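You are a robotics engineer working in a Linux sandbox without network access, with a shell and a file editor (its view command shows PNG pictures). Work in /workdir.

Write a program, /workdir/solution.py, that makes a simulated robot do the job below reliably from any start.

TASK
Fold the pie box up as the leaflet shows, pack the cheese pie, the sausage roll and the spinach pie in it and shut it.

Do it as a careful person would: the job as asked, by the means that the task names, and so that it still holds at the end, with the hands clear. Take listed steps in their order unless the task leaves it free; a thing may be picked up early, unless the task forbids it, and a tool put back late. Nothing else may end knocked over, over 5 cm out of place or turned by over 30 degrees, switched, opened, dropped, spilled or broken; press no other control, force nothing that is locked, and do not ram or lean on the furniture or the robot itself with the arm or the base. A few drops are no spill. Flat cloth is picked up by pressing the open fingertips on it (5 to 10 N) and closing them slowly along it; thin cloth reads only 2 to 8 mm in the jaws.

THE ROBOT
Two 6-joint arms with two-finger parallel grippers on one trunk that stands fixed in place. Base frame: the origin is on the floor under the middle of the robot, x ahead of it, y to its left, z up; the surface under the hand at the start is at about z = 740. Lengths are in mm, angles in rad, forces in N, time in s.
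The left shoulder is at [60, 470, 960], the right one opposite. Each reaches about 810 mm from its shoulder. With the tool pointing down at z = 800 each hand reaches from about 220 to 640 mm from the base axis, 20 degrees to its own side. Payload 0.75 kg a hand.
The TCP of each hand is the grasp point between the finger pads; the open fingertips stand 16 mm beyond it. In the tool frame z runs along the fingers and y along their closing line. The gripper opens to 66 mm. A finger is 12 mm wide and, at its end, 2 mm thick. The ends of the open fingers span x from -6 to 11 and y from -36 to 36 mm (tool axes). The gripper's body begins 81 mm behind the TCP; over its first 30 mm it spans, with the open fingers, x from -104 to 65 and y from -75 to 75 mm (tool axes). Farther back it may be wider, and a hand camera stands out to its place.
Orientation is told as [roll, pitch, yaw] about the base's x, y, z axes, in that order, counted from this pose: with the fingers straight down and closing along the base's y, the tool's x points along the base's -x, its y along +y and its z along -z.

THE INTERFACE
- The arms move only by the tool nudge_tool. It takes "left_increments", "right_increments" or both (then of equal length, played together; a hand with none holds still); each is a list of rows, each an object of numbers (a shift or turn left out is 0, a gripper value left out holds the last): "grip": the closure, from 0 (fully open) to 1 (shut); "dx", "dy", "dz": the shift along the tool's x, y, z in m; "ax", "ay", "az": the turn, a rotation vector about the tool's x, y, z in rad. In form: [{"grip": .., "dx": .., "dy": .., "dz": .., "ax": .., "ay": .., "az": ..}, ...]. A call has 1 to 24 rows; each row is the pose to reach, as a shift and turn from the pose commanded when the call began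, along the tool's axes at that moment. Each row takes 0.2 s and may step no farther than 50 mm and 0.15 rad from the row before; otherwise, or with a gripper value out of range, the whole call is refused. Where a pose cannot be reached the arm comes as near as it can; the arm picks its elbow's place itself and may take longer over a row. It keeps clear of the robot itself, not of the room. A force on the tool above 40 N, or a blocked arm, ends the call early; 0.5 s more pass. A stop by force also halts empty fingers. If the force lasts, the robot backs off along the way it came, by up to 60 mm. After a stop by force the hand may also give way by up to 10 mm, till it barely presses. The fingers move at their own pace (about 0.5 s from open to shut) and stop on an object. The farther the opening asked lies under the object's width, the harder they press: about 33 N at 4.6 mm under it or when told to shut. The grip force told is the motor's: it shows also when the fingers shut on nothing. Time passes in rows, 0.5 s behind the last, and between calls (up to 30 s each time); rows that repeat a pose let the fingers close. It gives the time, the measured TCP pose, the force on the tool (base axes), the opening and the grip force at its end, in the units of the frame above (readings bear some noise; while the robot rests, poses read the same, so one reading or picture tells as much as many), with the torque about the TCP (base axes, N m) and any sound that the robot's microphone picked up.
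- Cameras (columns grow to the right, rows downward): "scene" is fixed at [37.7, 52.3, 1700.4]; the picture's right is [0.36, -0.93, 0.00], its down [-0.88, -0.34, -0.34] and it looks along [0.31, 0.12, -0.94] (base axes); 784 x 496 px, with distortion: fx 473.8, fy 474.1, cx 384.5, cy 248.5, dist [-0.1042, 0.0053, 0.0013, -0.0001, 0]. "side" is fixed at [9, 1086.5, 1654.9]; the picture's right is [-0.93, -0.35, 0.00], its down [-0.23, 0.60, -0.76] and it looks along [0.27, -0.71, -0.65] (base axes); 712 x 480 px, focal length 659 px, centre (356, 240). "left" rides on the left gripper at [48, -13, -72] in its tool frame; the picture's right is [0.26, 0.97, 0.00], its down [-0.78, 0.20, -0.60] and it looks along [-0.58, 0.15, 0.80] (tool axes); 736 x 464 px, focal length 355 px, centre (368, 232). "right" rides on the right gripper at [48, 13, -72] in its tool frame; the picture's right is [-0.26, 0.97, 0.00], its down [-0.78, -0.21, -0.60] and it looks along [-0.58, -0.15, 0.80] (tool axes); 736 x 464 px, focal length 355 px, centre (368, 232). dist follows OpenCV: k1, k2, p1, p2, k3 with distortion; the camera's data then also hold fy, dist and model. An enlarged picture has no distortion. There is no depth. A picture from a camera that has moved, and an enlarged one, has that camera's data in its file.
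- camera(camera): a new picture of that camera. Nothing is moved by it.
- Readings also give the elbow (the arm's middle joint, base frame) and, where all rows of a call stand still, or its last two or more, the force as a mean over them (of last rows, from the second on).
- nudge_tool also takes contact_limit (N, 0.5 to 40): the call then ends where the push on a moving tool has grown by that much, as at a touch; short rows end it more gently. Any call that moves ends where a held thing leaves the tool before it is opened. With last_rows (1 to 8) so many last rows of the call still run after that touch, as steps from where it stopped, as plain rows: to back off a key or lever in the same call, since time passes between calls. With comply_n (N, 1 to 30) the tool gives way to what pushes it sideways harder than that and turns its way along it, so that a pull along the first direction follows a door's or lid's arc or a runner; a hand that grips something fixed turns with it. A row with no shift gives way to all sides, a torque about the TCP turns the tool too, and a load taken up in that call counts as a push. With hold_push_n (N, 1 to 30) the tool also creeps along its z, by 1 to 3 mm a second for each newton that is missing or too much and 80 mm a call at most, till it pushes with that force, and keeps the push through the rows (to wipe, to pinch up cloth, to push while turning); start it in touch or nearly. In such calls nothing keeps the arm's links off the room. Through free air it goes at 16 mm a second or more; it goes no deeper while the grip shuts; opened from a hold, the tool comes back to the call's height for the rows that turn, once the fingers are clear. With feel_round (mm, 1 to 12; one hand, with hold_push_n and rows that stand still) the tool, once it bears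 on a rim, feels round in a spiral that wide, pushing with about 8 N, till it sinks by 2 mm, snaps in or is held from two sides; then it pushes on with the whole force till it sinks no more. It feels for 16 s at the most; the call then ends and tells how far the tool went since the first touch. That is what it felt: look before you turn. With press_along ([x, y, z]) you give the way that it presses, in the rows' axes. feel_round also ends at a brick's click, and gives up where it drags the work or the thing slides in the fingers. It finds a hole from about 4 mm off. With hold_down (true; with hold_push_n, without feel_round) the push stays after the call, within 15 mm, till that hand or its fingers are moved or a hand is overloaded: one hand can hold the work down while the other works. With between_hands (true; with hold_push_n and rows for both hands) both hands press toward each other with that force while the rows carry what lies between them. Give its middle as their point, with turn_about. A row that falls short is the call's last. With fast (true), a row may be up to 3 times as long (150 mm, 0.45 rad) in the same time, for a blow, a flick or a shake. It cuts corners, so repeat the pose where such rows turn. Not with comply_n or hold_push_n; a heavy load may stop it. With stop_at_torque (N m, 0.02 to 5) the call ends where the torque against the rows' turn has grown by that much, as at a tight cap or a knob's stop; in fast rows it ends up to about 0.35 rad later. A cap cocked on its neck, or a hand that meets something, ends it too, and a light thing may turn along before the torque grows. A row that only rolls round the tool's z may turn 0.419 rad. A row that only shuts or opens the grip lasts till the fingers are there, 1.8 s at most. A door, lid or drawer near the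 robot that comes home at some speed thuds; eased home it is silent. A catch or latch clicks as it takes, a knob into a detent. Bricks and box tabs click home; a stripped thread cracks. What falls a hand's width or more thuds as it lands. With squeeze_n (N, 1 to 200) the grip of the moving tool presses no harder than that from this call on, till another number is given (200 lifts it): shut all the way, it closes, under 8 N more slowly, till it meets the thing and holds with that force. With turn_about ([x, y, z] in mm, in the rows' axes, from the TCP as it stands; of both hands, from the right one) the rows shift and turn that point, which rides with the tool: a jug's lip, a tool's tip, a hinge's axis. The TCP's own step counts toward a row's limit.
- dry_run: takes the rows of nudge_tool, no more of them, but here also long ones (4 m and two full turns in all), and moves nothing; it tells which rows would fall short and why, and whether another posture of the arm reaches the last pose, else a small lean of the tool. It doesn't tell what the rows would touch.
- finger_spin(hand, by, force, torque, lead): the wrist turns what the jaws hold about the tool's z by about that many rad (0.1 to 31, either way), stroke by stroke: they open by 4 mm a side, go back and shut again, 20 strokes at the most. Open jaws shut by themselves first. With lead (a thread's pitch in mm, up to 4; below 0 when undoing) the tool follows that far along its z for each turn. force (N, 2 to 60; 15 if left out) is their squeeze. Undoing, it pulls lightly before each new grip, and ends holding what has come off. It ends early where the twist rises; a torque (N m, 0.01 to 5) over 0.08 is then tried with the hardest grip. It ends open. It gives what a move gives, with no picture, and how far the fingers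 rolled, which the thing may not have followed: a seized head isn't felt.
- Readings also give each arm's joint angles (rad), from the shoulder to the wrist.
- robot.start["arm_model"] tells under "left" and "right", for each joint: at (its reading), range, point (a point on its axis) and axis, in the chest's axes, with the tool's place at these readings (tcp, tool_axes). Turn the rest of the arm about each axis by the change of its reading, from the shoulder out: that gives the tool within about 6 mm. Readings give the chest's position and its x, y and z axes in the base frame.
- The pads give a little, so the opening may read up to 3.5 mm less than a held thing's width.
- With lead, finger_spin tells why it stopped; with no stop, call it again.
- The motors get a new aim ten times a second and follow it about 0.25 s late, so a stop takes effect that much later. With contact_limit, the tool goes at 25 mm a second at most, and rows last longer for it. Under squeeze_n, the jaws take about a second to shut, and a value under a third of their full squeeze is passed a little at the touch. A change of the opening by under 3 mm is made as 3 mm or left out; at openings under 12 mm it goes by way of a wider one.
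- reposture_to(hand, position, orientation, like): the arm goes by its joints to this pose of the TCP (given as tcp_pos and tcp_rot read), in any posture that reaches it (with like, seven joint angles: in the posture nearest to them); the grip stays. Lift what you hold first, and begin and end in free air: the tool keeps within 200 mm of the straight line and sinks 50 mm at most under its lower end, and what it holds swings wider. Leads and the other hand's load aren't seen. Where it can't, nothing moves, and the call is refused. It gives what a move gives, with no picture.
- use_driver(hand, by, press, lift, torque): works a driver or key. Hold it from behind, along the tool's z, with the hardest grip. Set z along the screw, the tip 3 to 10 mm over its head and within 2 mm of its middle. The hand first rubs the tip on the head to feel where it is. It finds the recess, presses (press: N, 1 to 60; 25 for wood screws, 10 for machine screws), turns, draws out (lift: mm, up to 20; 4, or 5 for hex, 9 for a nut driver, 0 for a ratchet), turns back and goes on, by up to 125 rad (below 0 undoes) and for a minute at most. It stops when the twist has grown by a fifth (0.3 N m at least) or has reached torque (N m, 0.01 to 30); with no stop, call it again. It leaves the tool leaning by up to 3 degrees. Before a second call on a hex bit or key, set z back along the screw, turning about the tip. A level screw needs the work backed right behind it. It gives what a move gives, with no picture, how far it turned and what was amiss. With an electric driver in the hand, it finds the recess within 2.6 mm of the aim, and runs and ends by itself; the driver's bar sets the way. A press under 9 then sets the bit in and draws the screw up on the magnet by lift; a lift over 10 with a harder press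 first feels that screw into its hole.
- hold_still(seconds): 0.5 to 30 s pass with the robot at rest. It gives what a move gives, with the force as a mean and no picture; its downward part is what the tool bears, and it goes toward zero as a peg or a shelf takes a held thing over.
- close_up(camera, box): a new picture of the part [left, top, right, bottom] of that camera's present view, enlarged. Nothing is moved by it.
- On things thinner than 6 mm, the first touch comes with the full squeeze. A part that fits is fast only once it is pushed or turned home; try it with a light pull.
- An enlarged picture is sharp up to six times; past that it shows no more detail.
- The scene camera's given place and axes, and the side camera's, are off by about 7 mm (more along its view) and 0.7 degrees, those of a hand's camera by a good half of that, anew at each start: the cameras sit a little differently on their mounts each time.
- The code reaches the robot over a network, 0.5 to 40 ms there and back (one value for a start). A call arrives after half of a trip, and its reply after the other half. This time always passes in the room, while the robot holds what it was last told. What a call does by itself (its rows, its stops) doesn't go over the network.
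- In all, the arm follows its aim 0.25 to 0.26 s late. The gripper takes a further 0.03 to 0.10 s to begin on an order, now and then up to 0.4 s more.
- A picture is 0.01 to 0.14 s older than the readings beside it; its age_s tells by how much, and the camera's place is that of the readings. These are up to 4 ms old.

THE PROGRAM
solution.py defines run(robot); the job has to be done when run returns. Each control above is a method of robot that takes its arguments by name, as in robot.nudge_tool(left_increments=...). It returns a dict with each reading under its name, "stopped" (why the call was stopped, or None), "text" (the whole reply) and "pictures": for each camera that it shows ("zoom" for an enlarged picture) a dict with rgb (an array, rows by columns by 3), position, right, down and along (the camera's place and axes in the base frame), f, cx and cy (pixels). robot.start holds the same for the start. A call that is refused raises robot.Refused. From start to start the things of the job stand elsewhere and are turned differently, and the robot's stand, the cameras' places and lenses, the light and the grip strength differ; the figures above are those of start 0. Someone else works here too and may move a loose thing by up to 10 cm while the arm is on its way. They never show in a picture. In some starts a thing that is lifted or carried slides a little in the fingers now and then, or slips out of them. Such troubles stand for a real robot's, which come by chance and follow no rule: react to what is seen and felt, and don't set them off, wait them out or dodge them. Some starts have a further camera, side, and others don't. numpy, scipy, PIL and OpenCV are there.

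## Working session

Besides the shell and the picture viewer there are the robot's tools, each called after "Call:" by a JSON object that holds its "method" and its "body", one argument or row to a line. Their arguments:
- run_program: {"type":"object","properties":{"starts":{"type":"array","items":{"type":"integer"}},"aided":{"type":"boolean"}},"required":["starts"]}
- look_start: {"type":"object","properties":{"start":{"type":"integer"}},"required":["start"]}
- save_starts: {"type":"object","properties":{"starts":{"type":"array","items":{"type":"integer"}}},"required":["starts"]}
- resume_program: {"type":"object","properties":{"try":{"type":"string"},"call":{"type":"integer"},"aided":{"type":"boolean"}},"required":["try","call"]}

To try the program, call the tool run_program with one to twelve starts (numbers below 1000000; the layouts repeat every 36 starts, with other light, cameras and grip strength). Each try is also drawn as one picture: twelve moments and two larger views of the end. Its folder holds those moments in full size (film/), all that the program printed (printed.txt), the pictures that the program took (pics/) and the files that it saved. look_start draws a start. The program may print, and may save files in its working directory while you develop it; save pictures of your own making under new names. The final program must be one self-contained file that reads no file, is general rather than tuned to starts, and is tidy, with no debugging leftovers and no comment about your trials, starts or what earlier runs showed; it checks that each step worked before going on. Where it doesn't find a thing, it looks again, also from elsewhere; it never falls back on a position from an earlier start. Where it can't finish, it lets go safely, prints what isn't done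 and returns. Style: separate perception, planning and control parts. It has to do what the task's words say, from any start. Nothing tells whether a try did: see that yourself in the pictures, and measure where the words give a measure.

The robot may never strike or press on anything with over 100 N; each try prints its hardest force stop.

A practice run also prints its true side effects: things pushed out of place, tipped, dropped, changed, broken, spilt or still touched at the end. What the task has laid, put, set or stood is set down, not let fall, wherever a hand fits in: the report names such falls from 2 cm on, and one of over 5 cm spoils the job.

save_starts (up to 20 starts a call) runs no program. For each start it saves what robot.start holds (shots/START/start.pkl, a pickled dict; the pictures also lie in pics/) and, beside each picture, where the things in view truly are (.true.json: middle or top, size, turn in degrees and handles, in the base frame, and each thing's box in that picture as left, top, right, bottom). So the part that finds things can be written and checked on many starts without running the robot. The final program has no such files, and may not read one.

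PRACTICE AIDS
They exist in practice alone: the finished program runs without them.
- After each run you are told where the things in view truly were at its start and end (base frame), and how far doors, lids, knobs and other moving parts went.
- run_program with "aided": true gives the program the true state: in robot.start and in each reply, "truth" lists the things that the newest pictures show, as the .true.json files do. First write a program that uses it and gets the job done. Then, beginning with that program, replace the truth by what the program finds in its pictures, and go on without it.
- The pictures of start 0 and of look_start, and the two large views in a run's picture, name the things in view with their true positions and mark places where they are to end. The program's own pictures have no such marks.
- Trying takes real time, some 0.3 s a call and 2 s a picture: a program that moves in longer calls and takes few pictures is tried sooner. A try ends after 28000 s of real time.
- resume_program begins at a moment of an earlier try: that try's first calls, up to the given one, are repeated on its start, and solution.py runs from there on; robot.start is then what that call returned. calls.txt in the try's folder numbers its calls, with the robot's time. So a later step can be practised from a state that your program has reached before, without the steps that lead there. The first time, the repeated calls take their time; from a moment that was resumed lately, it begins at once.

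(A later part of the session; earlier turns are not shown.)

```bash
cd /workdir; cat src/e_motion.py; cat dev/x0.py
```

```text
class Trouble(Exception):
    """A step that did not go as planned."""


STIFFNESS = 2.0


class Motion:
    """Moves the arms along paths of true tool poses, making up for the joints' sag and friction."""

    def __init__(self, robot):
        self.robot = robot
        self.arms = {h: Arm(h, robot.start) for h in HANDS}
        self.read(robot.start)
        self.aim, self.goal, self.way, self.sure = {}, {}, {}, {}
        for hand in HANDS:
            self.forget(hand)
            self.sure[hand] = False

    def read(self, reply):
        self.reply = reply
        for hand, arm in self.arms.items():
            arm.q = arm.refined(np.array(reply[hand + "_joint angles"])[JOINTS], reply[hand + "_tcp_pos"])
        return reply

    def forget(self, hand):
        """Takes the arm's command to be where the arm is."""
        arm = self.arms[hand]
        self.aim[hand], self.goal[hand], self.way[hand] = arm.nominal(arm.q), arm.q.copy(), np.zeros(6)
        self.sure[hand] = False

    def pose(self, hand):
        return self.arms[hand].pose()

    def meant(self, hand):
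        """The pose that the hand was last sent to."""
        return self.arms[hand].pose(self.goal[hand])

    def force(self, hand):
        return np.array(self.reply[hand + "_contact_force"], float)

    def width(self, hand):
        return self.reply[hand + "_width"]

    def postures(self, hand, poses, tip=TIP, slack=0.06):
        arm, result = self.arms[hand], [self.goal[hand]]
        for pose in poses:
            q = arm.solve(pose, result[-1], tip, slack)
            if q is None:
                raise Trouble("the %s hand cannot reach %s" % (hand, np.round(pose.p)))
            result.append(q)
        return result[1:]

    def command(self, hand, q):
        """The pose to command so that the arm goes on to the posture."""
        arm = self.arms[hand]
        self.way[hand] = np.clip(self.way[hand] + (q - self.goal[hand]) / 0.004, -1, 1)
        self.goal[hand] = q
        low, high = arm.limits.T
        return arm.nominal(np.clip(q - arm.lag(q, self.way[hand]), low + 0.005, high - 0.005))

    def play(self, rows, grip=None, press=None, **options):
        """Plays rows of joint postures, {hand: [q]}; tells why the call was stopped, if it was."""
        count = max(len(r) for r in rows.values())
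        for first in range(0, count, 24):
            request, played = {}, {}
            for hand, postures in rows.items():
                played[hand] = [(self.goal[hand], self.aim[hand])]
                for i in range(first, min(first + 24, count)):
                    q = postures[min(i, len(postures) - 1)]
                    played[hand].append((q, self.within_step(played[hand][-1][1], self.command(hand, q))))
                closures = np.broadcast_to((grip or {}).get(hand), count)[first:]
                request[hand + "_increments"] = [self.row(hand, pose, closure)
                                                 for (_, pose), closure in zip(played[hand][1:], closures)]
                if press is not None:
                    options["press_along"] = (self.aim[hand].R.T @ press).tolist()
            reply = self.read(self.robot.nudge_tool(**request, **options))
            self.follow(played, press, options.get("hold_push_n", 0))
            if reply["stopped"]:
                return reply["stopped"]
        return None

    def follow(self, played, press, push):
        """Works out where the last call has left the commands."""
        stop = self.reply["stopped"] or ""
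        on_line = "lies on the row's line" in stop
        for hand, arm in self.arms.items():
            if "force" in stop and not on_line or hand + " hand out of reach" in self.reply["text"]:
                self.forget(hand)
            elif hand in played:
                now = arm.nominal(arm.q)
                self.aim[hand] = played[hand][-1][1]
                if stop:
                    marks = [pose for _, pose in played[hand]]
                    between = [a.toward(b, s) for a, b in zip(marks, marks[1:]) for s in np.linspace(0, 1, 9)]
                    self.aim[hand] = min(between, key=lambda pose: norm(pose.p - now.p))
                    self.goal[hand], self.sure[hand] = arm.q.copy(), False
                if press is not None:
                    crept = press * ((now.p - arm.nominal(self.goal[hand]).p) @ press)
                    self.aim[hand] += crept + press * push / STIFFNESS
                    q = arm.solve(self.meant(hand) + crept, self.goal[hand], slack=0.3)
                    self.goal[hand], self.sure[hand] = arm.q.copy() if q is None else q, False

    @staticmethod
    def within_step(start, pose):
        shift, angle = start.gap(pose)
        return start.toward(pose, min(1.0, 49 / max(shift, 1e-9), 0.147 / max(angle, 1e-9)))

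    def row(self, hand, pose, grip):
        step = self.aim[hand].inverse() @ pose
        values = np.r_[step.p / 1000, turn_vector(step.R)]
        row = {key: float(v) for key, v in zip(("dx", "dy", "dz", "ax", "ay", "az"), values)}
        if grip is not None:
            row["grip"] = float(grip)
        return row

    def regain(self, hand):
        """In free air: sets the command anew in absolute terms, once it is no longer known exactly."""
        if not self.sure[hand]:
            self.reposture(hand, self.goal[hand])

    def reposture(self, hand, q):
        pose = self.command(hand, q)
        angles = Rotation.from_matrix(pose.R @ FINGERS_DOWN).as_euler("xyz")
        self.read(self.robot.reposture_to(hand=hand, position=pose.p.tolist(), orientation=angles.tolist(),
                                          like=np.insert(q, 2, 0).tolist()))
        self.aim[hand], self.sure[hand] = pose, True

    def line(self, hand, *poses, step=30.0, rest=0, tip=TIP):
        """Postures along straight lines from the present goal through the poses."""
        path, start = [], self.meant(hand)
        for pose in poses:
            shift, angle = start.gap(pose)
            count = max(1, int(np.ceil(max(shift / step, angle / 0.12))))
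            path += [start.toward(pose, (i + 1) / count) for i in range(count)]
            start = pose
        return self.postures(hand, path + [start] * rest, tip)

    def swing(self, hand, *goals):
        """Postures along straight lines in joint space."""
        arm, path = self.arms[hand], []
        start = self.goal[hand]
        for goal in goals:
            marks = [arm.nominal(start + (goal - start) * s) for s in np.linspace(0, 1, 13)]
            gaps = np.array([a.gap(b) for a, b in zip(marks, marks[1:])])
            effort = np.r_[0, np.cumsum(np.maximum(gaps[:, 0] / 38, gaps[:, 1] / 0.125) + 1e-6)]
            count = int(np.ceil(effort[-1]))
            shares = np.interp(np.linspace(0, effort[-1], count + 1)[1:], effort, np.linspace(0, 1, 13))
            path += [start + (goal - start) * s for s in shares]
            start = goal
        return path

    def move(self, hand, *poses, step=30.0, rest=0, grip=None, **options):
        return self.play({hand: self.line(hand, *poses, step=step, rest=rest)}, {hand: grip}, **options)

    def wait(self, seconds):
        self.read(self.robot.hold_still(seconds=seconds))

# ---------------------------------------------------------------- dev helpers
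import pickle, time
np.set_printoptions(precision=1, suppress=True, linewidth=200)
_LOG=open('log.txt','w')
def log(*a):
    _LOG.write(' '.join(str(x) for x in a)+'\n'); _LOG.flush()
SH={'front wall':'FW','back wall':'BW','left front ear':'LFE','right front ear':'RFE','left back ear':'LBE','right back ear':'RBE','left outer wall':'LO','right outer wall':'RO','left wall top':'LT','right wall top':'RT','left inner wall':'LI','right inner wall':'RI','lid':'LID','left lid wing':'LW','right lid wing':'RW','tuck flap':'TK'}
def tr(r):
    o=[]
    for t in r.get('truth',[]):
        n=t['name']
        if n=='pie box': o.insert(0,'box(%d,%d,%d,%d)%s'%(*t['centre'][:2],t['centre'][2]-741,t['yaw'],' TILT%d'%t['tilt'] if t['tilt'] else ''))
        elif n.startswith('pie box') and 'now' in t and abs(t['now'])>3.5 and SH.get(n[8:]) not in MUTE: o.append('%s=%d'%(SH.get(n[8:],n[8:]),t['now']))
    return ' '.join(o[:1]+sorted(o[1:]))
_B=[None]; MUTE=set()
HELD=[None]
def truebox(m):
    if HELD[0] is not None: return HELD[0]
    t=[t for t in m.reply['truth'] if t['name']=='pie box']
    if t: _B[0]=on_table(*t[0]['centre'][:2],rad(t[0]['yaw']))
    return _B[0]
def sh(m,h,tag='',off=(2,0,16)):
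    B=truebox(m); p=m.pose(h); a=m.meant(h); snd=[l for l in m.reply['text'].split('\n') if any(k in l for k in('sound','click','reach','clear','heard'))]
    log('%s t%.0f %s tip%s lag%s F%s w%.0f'%(tag,m.reply['time_s'],h[0],B.inverse()(p(off)),B.R.T@(p.p-a.p),B.R.T@m.force(h),m.width(h)),tr(m.reply),(m.reply['stopped'] or '')[:60],*snd)
_CAM={}
def cam(m,c):
    if c not in _CAM: _CAM[c]=m.robot.start['pictures'].get(c) or m.robot.camera(camera=c)['pictures'][c]
    return _CAM[c]
def zoom(m,c,P,half):
    d=cam(m,c)
    R=np.array([d['right'],d['down'],d['along']]); q=R@(np.array(P)-d['position']); H,W=d['rgb'].shape[:2]
    x=d['f']*q[0]/q[2]+d['cx']; y=d['f']*q[1]/q[2]+d['cy']; h=min(d['f']*half/q[2],H/2-1,W/3-1)
    x=np.clip(x,1.5*h,W-1.5*h); y=np.clip(y,h,H-h)
    return m.robot.close_up(camera=c,box=[int(x-h*1.5),int(y-h),int(x+h*1.5),int(y+h)])
def shot(m,cam='side',at=(0,0,50),half=170): return zoom(m,cam,truebox(m)(at),half)
def tool(B,tip,lean,tilt,spin=0.0,off=(2,0,16)):
    """tool in box frame; lean = azimuth (deg) toward which the top leans"""
    l=vec(np.cos(rad(lean)),np.sin(rad(lean)),0); z=-l*np.sin(rad(tilt))-UP*np.cos(rad(tilt)); y=l*np.cos(rad(tilt))-UP*np.sin(rad(tilt))
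    R=np.stack([np.cross(y,z),y,z],1)@turn((0,0,rad(spin)))
    return B@Pose(np.array(tip,float)-R@np.array(off,float),R)
half=[(0,-111.5),(5.3,-112.9),(8.7,-116.2),(11,-122.7),(88.5,-122.7),(89.5,-120.8),(118,-119),(143,-105),(143,-64.7),(139,-60),(155.5,-59.4),(155.6,-56.3),(222.3,-53.3),(222.5,-43),(224,-41),(224,-21),(222.5,-19),(222.5,19),(224,21),(224,41),(222.5,43),(222.3,53.3),(155.6,56.3),(155.5,59.4),(139,60),(143,64.8),(143,105),(118,119),(89.5,121),(88,123),(83.5,123.3),(83.7,124.5),(91.7,125.8),(101.3,130),(111.7,137.6),(120,146.3),(128,156.3),(138.1,172),(138.1,212.4),(83.5,232),(83,236.8),(78.7,237),(78.7,273),(76.4,282.5),(71,289.2),(65,293.5),(56.5,295),(0,295)]
OUT=np.array(half+[(-u,v) for u,v in half[::-1]],float)
def _samp(O,step=4):
    P=[];N=[]
    for a,b in zip(O,np.roll(O,-1,0)):
        L=np.linalg.norm(b-a)
        if L<4: continue
        n=max(1,int(L/step)); t=(b-a)/L
        for k in range(n): P.append(a+(b-a)*(k+.5)/n); N.append([t[1],-t[0]])
    return np.array(P),np.array(N)
def pnp(d,Bx):
    P,N=_samp(OUT); NO=len(P); mc=map_coordinates
    for su in(1,-1):
        for sv in(1,-1):
            S=np.array([(84.6,18.7),(88.1,18.7),(88.1,43.2),(84.6,43.2)])*[su,sv]
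            p,n=_samp(S[::-1] if su*sv>0 else S,3); P=np.vstack([P,p]); N=np.vstack([N,n])
    im=cv2.GaussianBlur(d['rgb'].astype(np.float32),(0,0),0.8); s=im.sum(2)+3
    ch=(im[...,0]-im[...,2])/s; dark=cv2.dilate((s<0.55*np.percentile(s,75)).astype(np.uint8),np.ones((5,5),np.uint8)); dark=cv2.morphologyEx(dark,cv2.MORPH_OPEN,np.ones((13,13),np.uint8))
    R0=nearest_rotation(np.array([d['right'],d['down'],d['along']])); t0=np.array(d['position']); B=Bx.R
    X=Bx(np.c_[P,np.full(len(P),1.5)]); X2=X+np.c_[N,np.zeros(len(N))]@B.T; T=np.c_[-N[:,1],N[:,0],np.zeros(len(N))]@B.T
    def pr(x,X):
        q=(X-t0-x[:3])@(R0@turn(x[3:]/200).T).T; return q[:,:2]/np.maximum(q[:,2:],1)*d['f']+[d['cx'],d['cy']]-0.5
    x=np.zeros(6)
    for rng in(45,35,25,18,12,8,5,4,3,3):
        p=pr(x,X); t=pr(x,X+T)-p; t/=np.linalg.norm(t,axis=1)[:,None]+1e-9; n=np.c_[t[:,1],-t[:,0]]; n*=np.sign(((pr(x,X2)-p)*n).sum(1))[:,None]
        k=np.arange(-rng-2,rng+2.1,0.5); q=p[:,None]+k[None,:,None]*n[:,None]
        pro=mc(ch,[q[...,1],q[...,0]],order=1,cval=np.nan); dk=mc(dark,[q[...,1],q[...,0]],order=0,cval=1)
        g=pro[:,:-4]-pro[:,4:]; g[~np.isfinite(g)|(dk[:,:-4]+dk[:,4:]>0)]=0
        g=g*np.exp(-0.5*(k[2:-2]/rng)**2)
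        j=g.argmax(1); ok=(g.max(1)>0.02)&(j>0)&(j<g.shape[1]-1)&(dk[:,dk.shape[1]//2]==0)
        if rng>12: ok[NO:]=False
        jj=np.clip(j,1,g.shape[1]-2); i=np.arange(len(j)); a,b,c=g[i,jj-1],g[i,jj],g[i,jj+1]
        off=k[2:-2][jj]+0.25*(a-c)/np.minimum(a-2*b+c,-1e-9); tg=p+off[:,None]*n
        f=lambda x:np.r_[((pr(x,X[ok])-tg[ok])*n[ok]).sum(1),x/15*max(1,rng/6)*0.3]
        r=least_squares(f,x,loss='cauchy',f_scale=max(0.5,rng/6)); x=r.x
    C=np.linalg.inv(r.jac.T@r.jac)*0.25
    return Pose(t0,R0.T),Pose(t0+x[:3],turn(x[3:]/200)@R0.T),C,ok.sum(),np.median(np.abs(r.fun[:-6]))
def fit_arm(arm,obs):
    S=np.r_[rad([.4,.4,.4,2,2,2]),3,3,3,[.007]*3,2,2,2,[.007]*3]; piv=Pose(arm.shoulder)
    def put(x):
        x=x*S; arm.offsets=x[:6]; arm.mount=small_pose(x[6:12]); arm.stand=piv@small_pose(x[12:])@piv.inverse()
    def res(x):
        put(x); o=[x]
        for q,rel,true,C in obs:
            c=arm.pose(q)@rel@arm.mount; e=np.r_[true.p-c.p,200*turn_vector(true.R@c.R.T)]
            o.append(np.linalg.solve(np.linalg.cholesky(C+np.eye(6)*0.9**2),e))
        return np.concatenate(o)
    r=least_squares(res,np.zeros(18)); put(r.x); return r
def save_cal(m): return {h:(a.offsets.tolist(),[a.mount.p.tolist(),turn_vector(a.mount.R).tolist()],[a.stand.p.tolist(),turn_vector(a.stand.R).tolist()]) for h,a in m.arms.items()}
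def load_cal(m,c):
    for h,a in m.arms.items(): a.offsets=np.array(c[h][0]); a.mount=Pose(c[h][1][0],turn(c[h][1][1])); a.stand=Pose(c[h][2][0],turn(c[h][2][1]))
def parkq(m,h):
    a=m.arms[h]; return a.posture(Pose((330,a.side*430,1020),FINGERS_DOWN))
def park(m,*hs,grip=None): m.play({h:m.swing(h,parkq(m,h)) for h in hs},{h:grip for h in hs})
def calibrate(m):
    B=truebox(m); I=Pose()
    for h in HANDS:
        arm=m.arms[h]; obs=[]; C0=B((0,50,0)); az=deg(np.arctan2(*(arm.shoulder-C0)[1::-1]))
        for spin,dl,tilt in((-190,35,25),(-140,-40,35),(-90,0,5),(-60,45,35),(0,-30,20),(50,10,35)):
            best=None
            for back in range(0,300,20):
                T=tool(I,(0,0,0),az+dl,tilt,spin); al=T.R@unit((-0.35,0,0.93))
                c=C0+al/al[2]*230+unit((arm.shoulder-C0)*[1,1,0])*back
                T=Pose(c-T.R@vec(48,0,-72),T.R); q=arm.posture(T)
                if arm.ease(q)>0.1 and 250<T.p[0]<520: best=q; break
            if best is None: log('no pose',h,spin); continue
            m.play({h:m.swing(h,best)+[best]},{h:0}); d=m.robot.camera(camera=h)['pictures'][h]
            c0,c,C,n,med=pnp(d,B); log(h,spin,back,best,n,'%.2f'%med,'lag',m.pose(h).p-m.meant(h).p)
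            if n>50 and med<0.5: obs.append((arm.q.copy(),arm.nominal(arm.q).inverse()@c0,c,C))
        r=fit_arm(arm,obs); log(h,'off',deg(arm.offsets),'mount',arm.mount.p,'rms %.2f'%np.sqrt(np.mean(r.fun[18:]**2)))
        park(m,h)
    log('CAL=',save_cal(m))
TN={'front wall':'front','back wall':'back','lid':'lid','tuck flap':'tuck'}
for _s in('left','right'): TN.update({_s+' front ear':_s+' front ear',_s+' back ear':_s+' back ear',_s+' outer wall':_s+' outer',_s+' wall top':_s+' top',_s+' inner wall':_s+' inner',_s+' lid wing':_s+' wing'})
_A={}
def truestate(m):
    for t in m.reply.get('truth',[]):
        if t['name'][8:] in TN: _A[TN[t['name'][8:]]]=t['now']
    return Box(truebox(m),_A)
THINGS={'leaflet':frustum((660,760,-60,400,TABLE),(800,820,-60,400,TABLE+300),40)}
def space(m,h,box=None):
    o=OTHER[h]; return Space(m.arms[h],{**THINGS,**{'other '+n:s for n,s in arm_parts(m.arms[o],m.arms[o].q,m.width(o)).items()}},box or truestate(m))
def near(sp,q,width,lim=6,touch=('table',)):
    parts=Solids(arm_parts(sp.arm,q,width)); g=parts.gaps(sp.solids); o=[]
    for j,n in enumerate(sp.solids.names):
        if n in touch: g[[p.endswith('finger') for p in parts.names],j]=99
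        if g[:,j].min()<lim: o.append('%s/%s:%d'%(n.replace(' ','_'),parts.names[g[:,j].argmin()].replace('plus ','+').replace('minus ','-'),g[:,j].min()))
    return o
def sh(m,h,tag='',off=(2,0,16)):
    S=truestate(m); B=S.pose; p=m.pose(h); a=m.meant(h); snd=[l[:150] for l in m.reply['text'].split('\n') if any(k in l for k in('sound','click','reach','clear','heard'))]
    f=lambda v:'[%s]'%' '.join('%.0f'%x for x in v)
    log('%s t%.0f %s tip%s lag%s F%s'%(tag,m.reply['time_s'],h[0],f(B.inverse()(p(off))),f(B.R.T@(p.p-a.p)),f(B.R.T@m.force(h))),tr(m.reply),*near(space(m,h),m.arms[h].q,m.width(h)),(m.reply['stopped'] or '')[:70],*snd)
    if 'out of reach' in m.reply['text']: raise Trouble('reach')
def run(robot):
    m=Motion(robot); load_cal(m,CAL); robot.camera(camera='scene'); m.wait(0.5)
    try: go(m)
    except Trouble as e: log('TROUBLE',e)
def expect(m,pose=None,**ang): pass
```

```bash
cd /workdir; cat dev/x1.py
```

```text
I0=on_table(0,0,0)
def check(m,h,qs,width):
    sp=space(m,h,Box(I0))
    for q in qs:
        g=sp.nearest(q,width,('table',))
        if g[0]<2: raise Trouble('would hit %s at %s'%(g,m.arms[h].pose(q).p))
def goto(m,h,T,grip=None,over=False):
    a=m.arms[h]; q=a.posture(T,slack=0.25,over=over) if isinstance(T,Pose) else T
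    if q is None: raise Trouble('unreachable %s'%T.p)
    if q[4]*m.goal[h][4]<0: goto(m,h,a.gate(q[4]>0),grip); m.reposture(h,a.gate(q[4]<0)); log('flip',a.q,m.reply['time_s'])
    m.regain(h); w=m.width(h) if grip is None else max(m.width(h),66*(1-grip)); check(m,h,[q],w)
    r=space(m,h).route(m.goal[h],q,w) or space(m,h).route(m.goal[h],q,w,13)
    if r is None: raise Trouble('no route %s %s'%(space(m,h).nearest(q,w),space(m,h).nearest(m.goal[h],w)))
    return m.play({h:m.swing(h,*r)},{h:grip})
def home(m,h,grip=None): goto(m,h,m.arms[h].home,grip)
def mv(m,h,*P,step=30,rest=0,grip=None,tip=TIP,**k):
    qs=m.line(h,*P,step=step,rest=rest,tip=np.array(tip,float)); check(m,h,qs,m.width(h)); return m.play({h:qs},{h:grip},**k)
def press(m,h,F=10,rows=6,**k): return m.move(h,m.meant(h),rest=rows,hold_push_n=F,press=-UP,**k)
def lift(m,h,d,**k): return mv(m,h,m.meant(h)+np.array(d,float),**k)
def hold_at(m,h,at,lean,tilt,s,F=10,grip=1):
    B=truebox(m); f=lambda w=12: tool(B,(*at,w),lean,tilt,s)
    goto(m,h,f(30),grip); mv(m,h,f()); press(m,h,F,hold_down=True); sh(m,h,'hold')
def turn2(m,at,vias,F=5,tilt=30,spin=180,lean={'left':40,'right':-105}):
    B=truebox(m)
    def T(h,V,w): return tool(I0,V((*at[h],w))-vec(0,0,TABLE),lean[h],tilt,spin)
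    for h in HANDS: goto(m,h,T(h,B,30),1); mv(m,h,T(h,B,12))
    m.play({h:[m.goal[h]]*7 for h in HANDS},hold_push_n=F,press=-UP)
    for h in HANDS: sh(m,h,'down')
    for V in vias:
        n=int(max(B.gap(V)[0],B.gap(V)[1]*200)/12)+1; w={h:m.meant(h)((2,0,16))[2]-TABLE for h in HANDS}
        rows={h:m.postures(h,[T(h,B.toward(V,(i+1)/n),w[h]) for i in range(n)]) for h in HANDS}
        for h in HANDS: check(m,h,rows[h][-1:],0)
        m.play(rows,hold_push_n=F,press=-UP); B=V
        for h in HANDS: sh(m,h,'drag')
    expect(m,vias[-1]); m.play({h:m.line(h,m.meant(h)+vec(0,0,50)) for h in HANDS})
    for h in HANDS: sh(m,h,'off')
def flap(m,h,hinge,lean,tilt,s,of=(2,0,16)):
    """pose of a finger tip given in polar terms about a hinge"""
    B=truebox(m); o=vec(np.cos(rad(lean)),np.sin(rad(lean)),0); H=vec(*hinge,1)
    return lambda r,a,t=tilt,dz=0,az=lean: tool(B,H+o*r*np.cos(rad(a))+UP*(r*np.sin(rad(a))+dz),az,t,s,of)
def scoop(m,h,hinge,lean,tilt,L,s,over=6,gap=12,hs=(0,12,24,40,54),X=14,R=None):
    of=(2,34 if s==0 else -34,16); f=flap(m,h,hinge,lean,tilt,s,of); inw=-truebox(m).R@vec(np.cos(rad(lean)),np.sin(rad(lean)),0); R=R or L
    goto(m,h,f(L+gap,0,dz=30),0); mv(m,h,f(L+gap,0,dz=9)); press(m,h,2); sh(m,h,'s-down',of)
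    w0=m.meant(h)(of)[2]-TABLE-1
    mv(m,h,f(L-over,0,dz=w0),step=3,rest=1,hold_push_n=2,press=-UP,tip=of); sh(m,h,'slid',of)
    T=m.meant(h); arc=lambda c:(R-np.sqrt(R*R-max(c-4,0)**2)+X*(1-np.exp(-c/14))+0.08*c)*inw+c*UP
    for c0,c1 in zip(hs,hs[1:]):
        mv(m,h,*[T+arc(c) for c in np.linspace(c0,c1,4)[1:]],tip=of); sh(m,h,'arc%d'%c1,of)
    return f,of
def path(m,h,f,pts,of=(2,0,16),n=6,**k):
    for a,b in zip(pts,pts[1:]):
        mv(m,h,*[f(*(np.array(a)+(np.array(b)-np.array(a))*(i+1)/n)) for i in range(n)],tip=of,**k); sh(m,h,'at%s'%list(b),of)
def tipshot(m,h,of,half=40):
    s=1 if h=='left' else -1; R=nearest_rotation(np.array([[0.26*s,0.97,0],[-0.78,0.2*s,-0.6],[-0.58,0.15*s,0.8]])); q=R@(np.array(of)-vec(48,-13*s,-72)); x,y=355*q[:2]/q[2]+(368,232)
    m.robot.close_up(camera=h,box=[int(x-half*1.5),int(y-half),int(x+half*1.5),int(y+half)])
def ramp(a,b,n): return [a+(b-a)*(i+1)/n for i in range(n)]
def bear(m,h,F,tip=TIP,q=None,n=4,**k):
    a=m.arms[h]; return m.play({h:ramp(m.goal[h],a.loaded(a.q if q is None else q,F,np.array(tip,float)),n)},**k)
def unload(m,h,d=(0,0,25)):
    a=m.arms[h]; rows=ramp(m.goal[h],a.q.copy(),2); g=m.goal[h]; m.goal[h]=a.q.copy(); rows+=m.line(h,a.pose()+vec(*d),step=15); m.goal[h]=g; m.play({h:rows})
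def hold2(m,h,at,lean,tilt,s,F=20,side=0.25):
    B=truebox(m); f=lambda w: tool(B,(*at,w),lean,tilt,s)
    goto(m,h,f(30),1); mv(m,h,f(3),step=14); d=-UP-side*B.R@vec(np.cos(rad(lean)),np.sin(rad(lean)),0)
    bear(m,h,d*F*0.6,q=m.goal[h]); k=0.8
    for i in range(3):
        bear(m,h,d*F*k,n=2); sh(m,h,'hold%.2f'%k)
        if abs(m.force(h)[2]-F)<3: break
        k+=0.8*(F-m.force(h)[2])/F
def post(m,h,poses,tip=TIP):
    g=m.goal[h]; m.goal[h]=m.arms[h].q.copy()
    try: return m.postures(h,poses,np.array(tip,float))
    finally: m.goal[h]=g
def prime(m,h,name,at,tilt=8,s=0,N=13,down=9,top=52,verbose=0,stepa=4,co=0,sq=0):
    a=m.arms[h]; P=PANELS[name]; B=truebox(m); o=B.R@P.outward; L=(P.corners@P.outward).max()-P.hinge; lean=deg(np.arctan2(P.outward[1],P.outward[0]))
    of=vec(2,33 if s==0 else -33,16); E=P.outward*(P.hinge+L)+np.abs(P.axis)*at; f=lambda d,z:tool(B,E+P.outward*d+UP*z,lean,tilt,s,of)
    def rel(tag):
        S=truestate(m); p=S.frames()[name].inverse()(m.pose(h)((2,np.sign(of[1])*m.width(h)/2,16)))-E; F=S.frames()[name].R.T@m.force(h)
        log(tag,'t%.1f ang %.1f  r%.1f side%.1f n%.1f  F r%.0f side%.0f n%.0f'%(m.reply['time_s'],S.angles[name],p@P.outward,p@P.axis,p[2],F@P.outward,F@P.axis,F[2]),'w%.1f g%.0f tilt%.0f'%(m.width(h),m.reply[h+'_finger_force'],deg(np.arcsin(-m.pose(h).R[:,2]@o))),S.pose.p[:2],m.reply['stopped'] or '')
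    goto(m,h,f(10,25),0); mv(m,h,f(10,1),step=12,tip=of)
    bear(m,h,-UP*down*0.7,of,q=m.goal[h]); rel('down')
    T=m.pose(h); d=(T(of)-B(E))@o+3; qs=post(m,h,[T+o*-d*x for x in np.linspace(0,1,5)],of); F=-UP*down-o*down*0.8
    m.play({h:ramp(m.goal[h],a.loaded(qs[0],F,of),2)+[a.loaded(q,F,of) for q in qs[1:]]}); rel('slid')
    bear(m,h,-UP*down-o*(N+3),of); rel('edge')
    if sq: m.play({h:[m.goal[h]]},{h:1},squeeze_n=sq); rel('squeeze'); of=of*[1,m.width(h)/66,1]
    T=m.pose(h); ang=rad(np.r_[0,np.arange(stepa,top+1,stepa)]); e=lambda t:o*np.cos(t)+UP*np.sin(t)
    rows=[a.loaded(q,-e(t)*N,of) for q,t in zip(post(m,h,[Pose(T(of)+(e(t)-o)*L,turn(np.cross(o,UP)*t*co)@T.R)@Pose(-of) for t in ang],of),ang)]
    if verbose:
        m.play({h:ramp(m.goal[h],rows[0],3)}); rel('free')
        for i,r in enumerate(rows[1:]):
            m.play({h:[r]}); rel('arc')
            if i==3: m.wait(3); rel('wait')
    else: m.play({h:ramp(m.goal[h],rows[0],2)+rows[1:]}); rel('up')
    if sq: m.play({h:[m.goal[h]]},{h:0},squeeze_n=200)
    unload(m,h,e(rad(top))*25); rel('off')
def onpanel(S,name,p,z,y):
    z=unit(vec(*z)); y=unit(vec(*y)); return S.frames()[name]@Pose(p,np.stack([np.cross(y,z),y,z],1))
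def swingpanel(m,h,name,states,n=None,**k):
    """carry the pinched panel through box states"""
    g=states[0].frames()[name].inverse()@m.meant(h); P=[]
    for A,Bx in zip(states,states[1:]):
        c=int(max(abs(A.angles[x]-Bx.angles[x]) for x in PANELS)/5)+1
        for i in range(1,c+1): P.append(Box(A.pose.toward(Bx.pose,i/c),{x:A.angles[x]+(Bx.angles[x]-A.angles[x])*i/c for x in PANELS}).frames()[name]@g)
    return mv(m,h,*P,**k)

def eargrasp(sv,beta,at=(-119,87)):
    z=vec(np.cos(rad(beta)),-sv*np.sin(rad(beta)),0); y=vec(0,0,-sv); R=np.stack([np.cross(y,z),y,z],1); return Pose(vec(at[0],sv*at[1],1)-R@TIP,R)
def interp(rows,step=5):
    o=[]
    for a,b in zip(rows,rows[1:]):
        a=np.array(a,float); b=np.array(b,float); n=int(np.abs(b-a).max()/step)+1; o+=[a+(b-a)*(i+1)/n for i in range(n)]
    return o
def rollwall(m,wall,beta=27,top=145,dwell=10,end=None,test=None):
    h='left'; sv=1 if wall=='back' else -1; ear='left %s ear'%wall; S=truestate(m); B=S.pose; G=eargrasp(sv,beta)
    T=lambda w,al,dz=2,B=B: Box(B,{wall:w,ear:al}).frames()[ear]@G+vec(0,0,dz)
    of=vec(2,sv*22,16); R=T(0,45).R; low=lambda u,z: Pose(B((u,sv*(87+(-119-u)*0.4),z))-R@of,R)
    goto(m,h,low(-165,30),1/3,over=True); sh(m,h,'pre',of); log(m.arms[h].q)
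    mv(m,h,low(-160,7),low(-122,7),step=12,tip=of); sh(m,h,'under',of)
    mv(m,h,T(2,42),step=8,grip=1); mv(m,h,T(2,42),grip=1); sh(m,h,'shut'); shot(m,at=(-100,sv*80,30),half=120)
    sched=[(2,42),(20,36),(45,25),(70,12),(90,0),(110,-10),(135,-22),(top,-22-(top-135)*0.5)]
    for i,j in((0,2),(2,4),(4,6),(6,7)):
        mv(m,h,*[T(*x) for x in interp(sched[i:j+1],6)]); sh(m,h,'roll%d'%sched[j][0])
    m.wait(dwell); sh(m,h,'dwell'); shot(m,at=(-50,0,50),half=200)
    mv(m,h,*[T(*x) for x in interp([sched[-1],(110,-8),(97,0)],6)]); sh(m,h,'back'); expect(m,**{wall:85,ear:0})
    mv(m,h,m.meant(h),rest=2,grip=0.6); sh(m,h,'loose'); B=truebox(m); T=lambda w,al,dz=2,B=B: Box(B,{wall:w,ear:al}).frames()[ear]@G+vec(0,0,dz)
    if end:
        mv(m,h,T(90,0,0)); mv(m,h,T(90,0,0),grip=1)
        n=int(max(B.gap(end)[0],B.gap(end)[1]*200)/15)+1; mv(m,h,*[T(90,0,B=B.toward(end,(i+1)/n)) for i in range(n)]); expect(m,end); sh(m,h,'drag')
        mv(m,h,m.meant(h),grip=0.6)
    mv(m,h,m.meant(h)@Pose((0,0,-45))); sh(m,h,'free')
def wallgrasp(s,beta=30,u=45,r=42):
    z=vec(s*np.sin(rad(beta)),np.cos(rad(beta)),0); y=vec(0,0,-s); R=np.stack([np.cross(y,z),y,z],1); return Pose(vec(-s*u,-58.5-r,1)-R@TIP,R)
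def holdwall(m,side,**k):
    s=SIDES[side]; h=OTHER[side]; S=truestate(m); G=wallgrasp(s,**k); T=S.frames()['front']@G
    goto(m,h,T@Pose((0,0,-45)),0.4); mv(m,h,T,step=15); mv(m,h,T,grip=1); sh(m,h,'pinch')
    H=lambda B,w=90:Box(B,{'front':w}).frames()['front']@G
    mv(m,h,H(S.pose)); sh(m,h,'upright'); return H
def ftool(B,s,u,v,z,az,tilt,hd=-90,of=TIP):
    if s<0: az,hd=180-az,180-hd
    return tool(B,(s*u,v,z),az,tilt,az-90-hd,of)
def run_path(m,h,f,pts,tag='',step=8,of=TIP,**k):
    for a,b in zip(pts,pts[1:]):
        mv(m,h,*[f(*x) for x in interp([a,b],step)],tip=of,**k); sh(m,h,tag+str(list(b)).replace(' ',''),of)
def carry(m,h,H,B1):
    B=truebox(m); n=int(max(B.gap(B1)[0],B.gap(B1)[1]*200)/15)+1; mv(m,h,*[H(B.toward(B1,(i+1)/n))+vec(0,0,2) for i in range(n)],H(B1)); expect(m,B1); sh(m,h,'carry')
def ears(m,side,dwell=10):
    s=SIDES[side]; h=side; B=truebox(m); f=lambda *x:ftool(B,s,*x)
    P=[(175,90,50,0,52),(130,90,16,0,52),(128,28,16,0,50),(95,12,16,-5,36),(62,20,16,-40,30),(49,35,16,-52,30)]
    goto(m,h,f(*P[0]),1); run_path(m,h,f,P,'be',step=12)
    m.wait(dwell); sh(m,h,'dwell'); shot(m,'scene',(s*70,30,30),110)
    Q=[P[-1],(45,10,30,-45,27),(60,-15,85,-10,27)]
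    run_path(m,h,f,Q,step=15); expect(m,**{side+' back ear':85})
    P=[Q[-1],(122,-85,85,15,22),(120,-85,35,15,22),(120,-40,35,15,22),(92,-20,35,10,20),(62,-22,35,10,20),(52,-33,35,15,20)]
    run_path(m,h,f,P,'fe',step=15)
    m.wait(dwell); sh(m,h,'dwell'); shot(m,'scene',(s*70,-30,30),110)
    run_path(m,h,f,[P[-1],(48,-22,50,15,20),(60,-20,100,0,25)],step=15); expect(m,**{side+' front ear':85})
```

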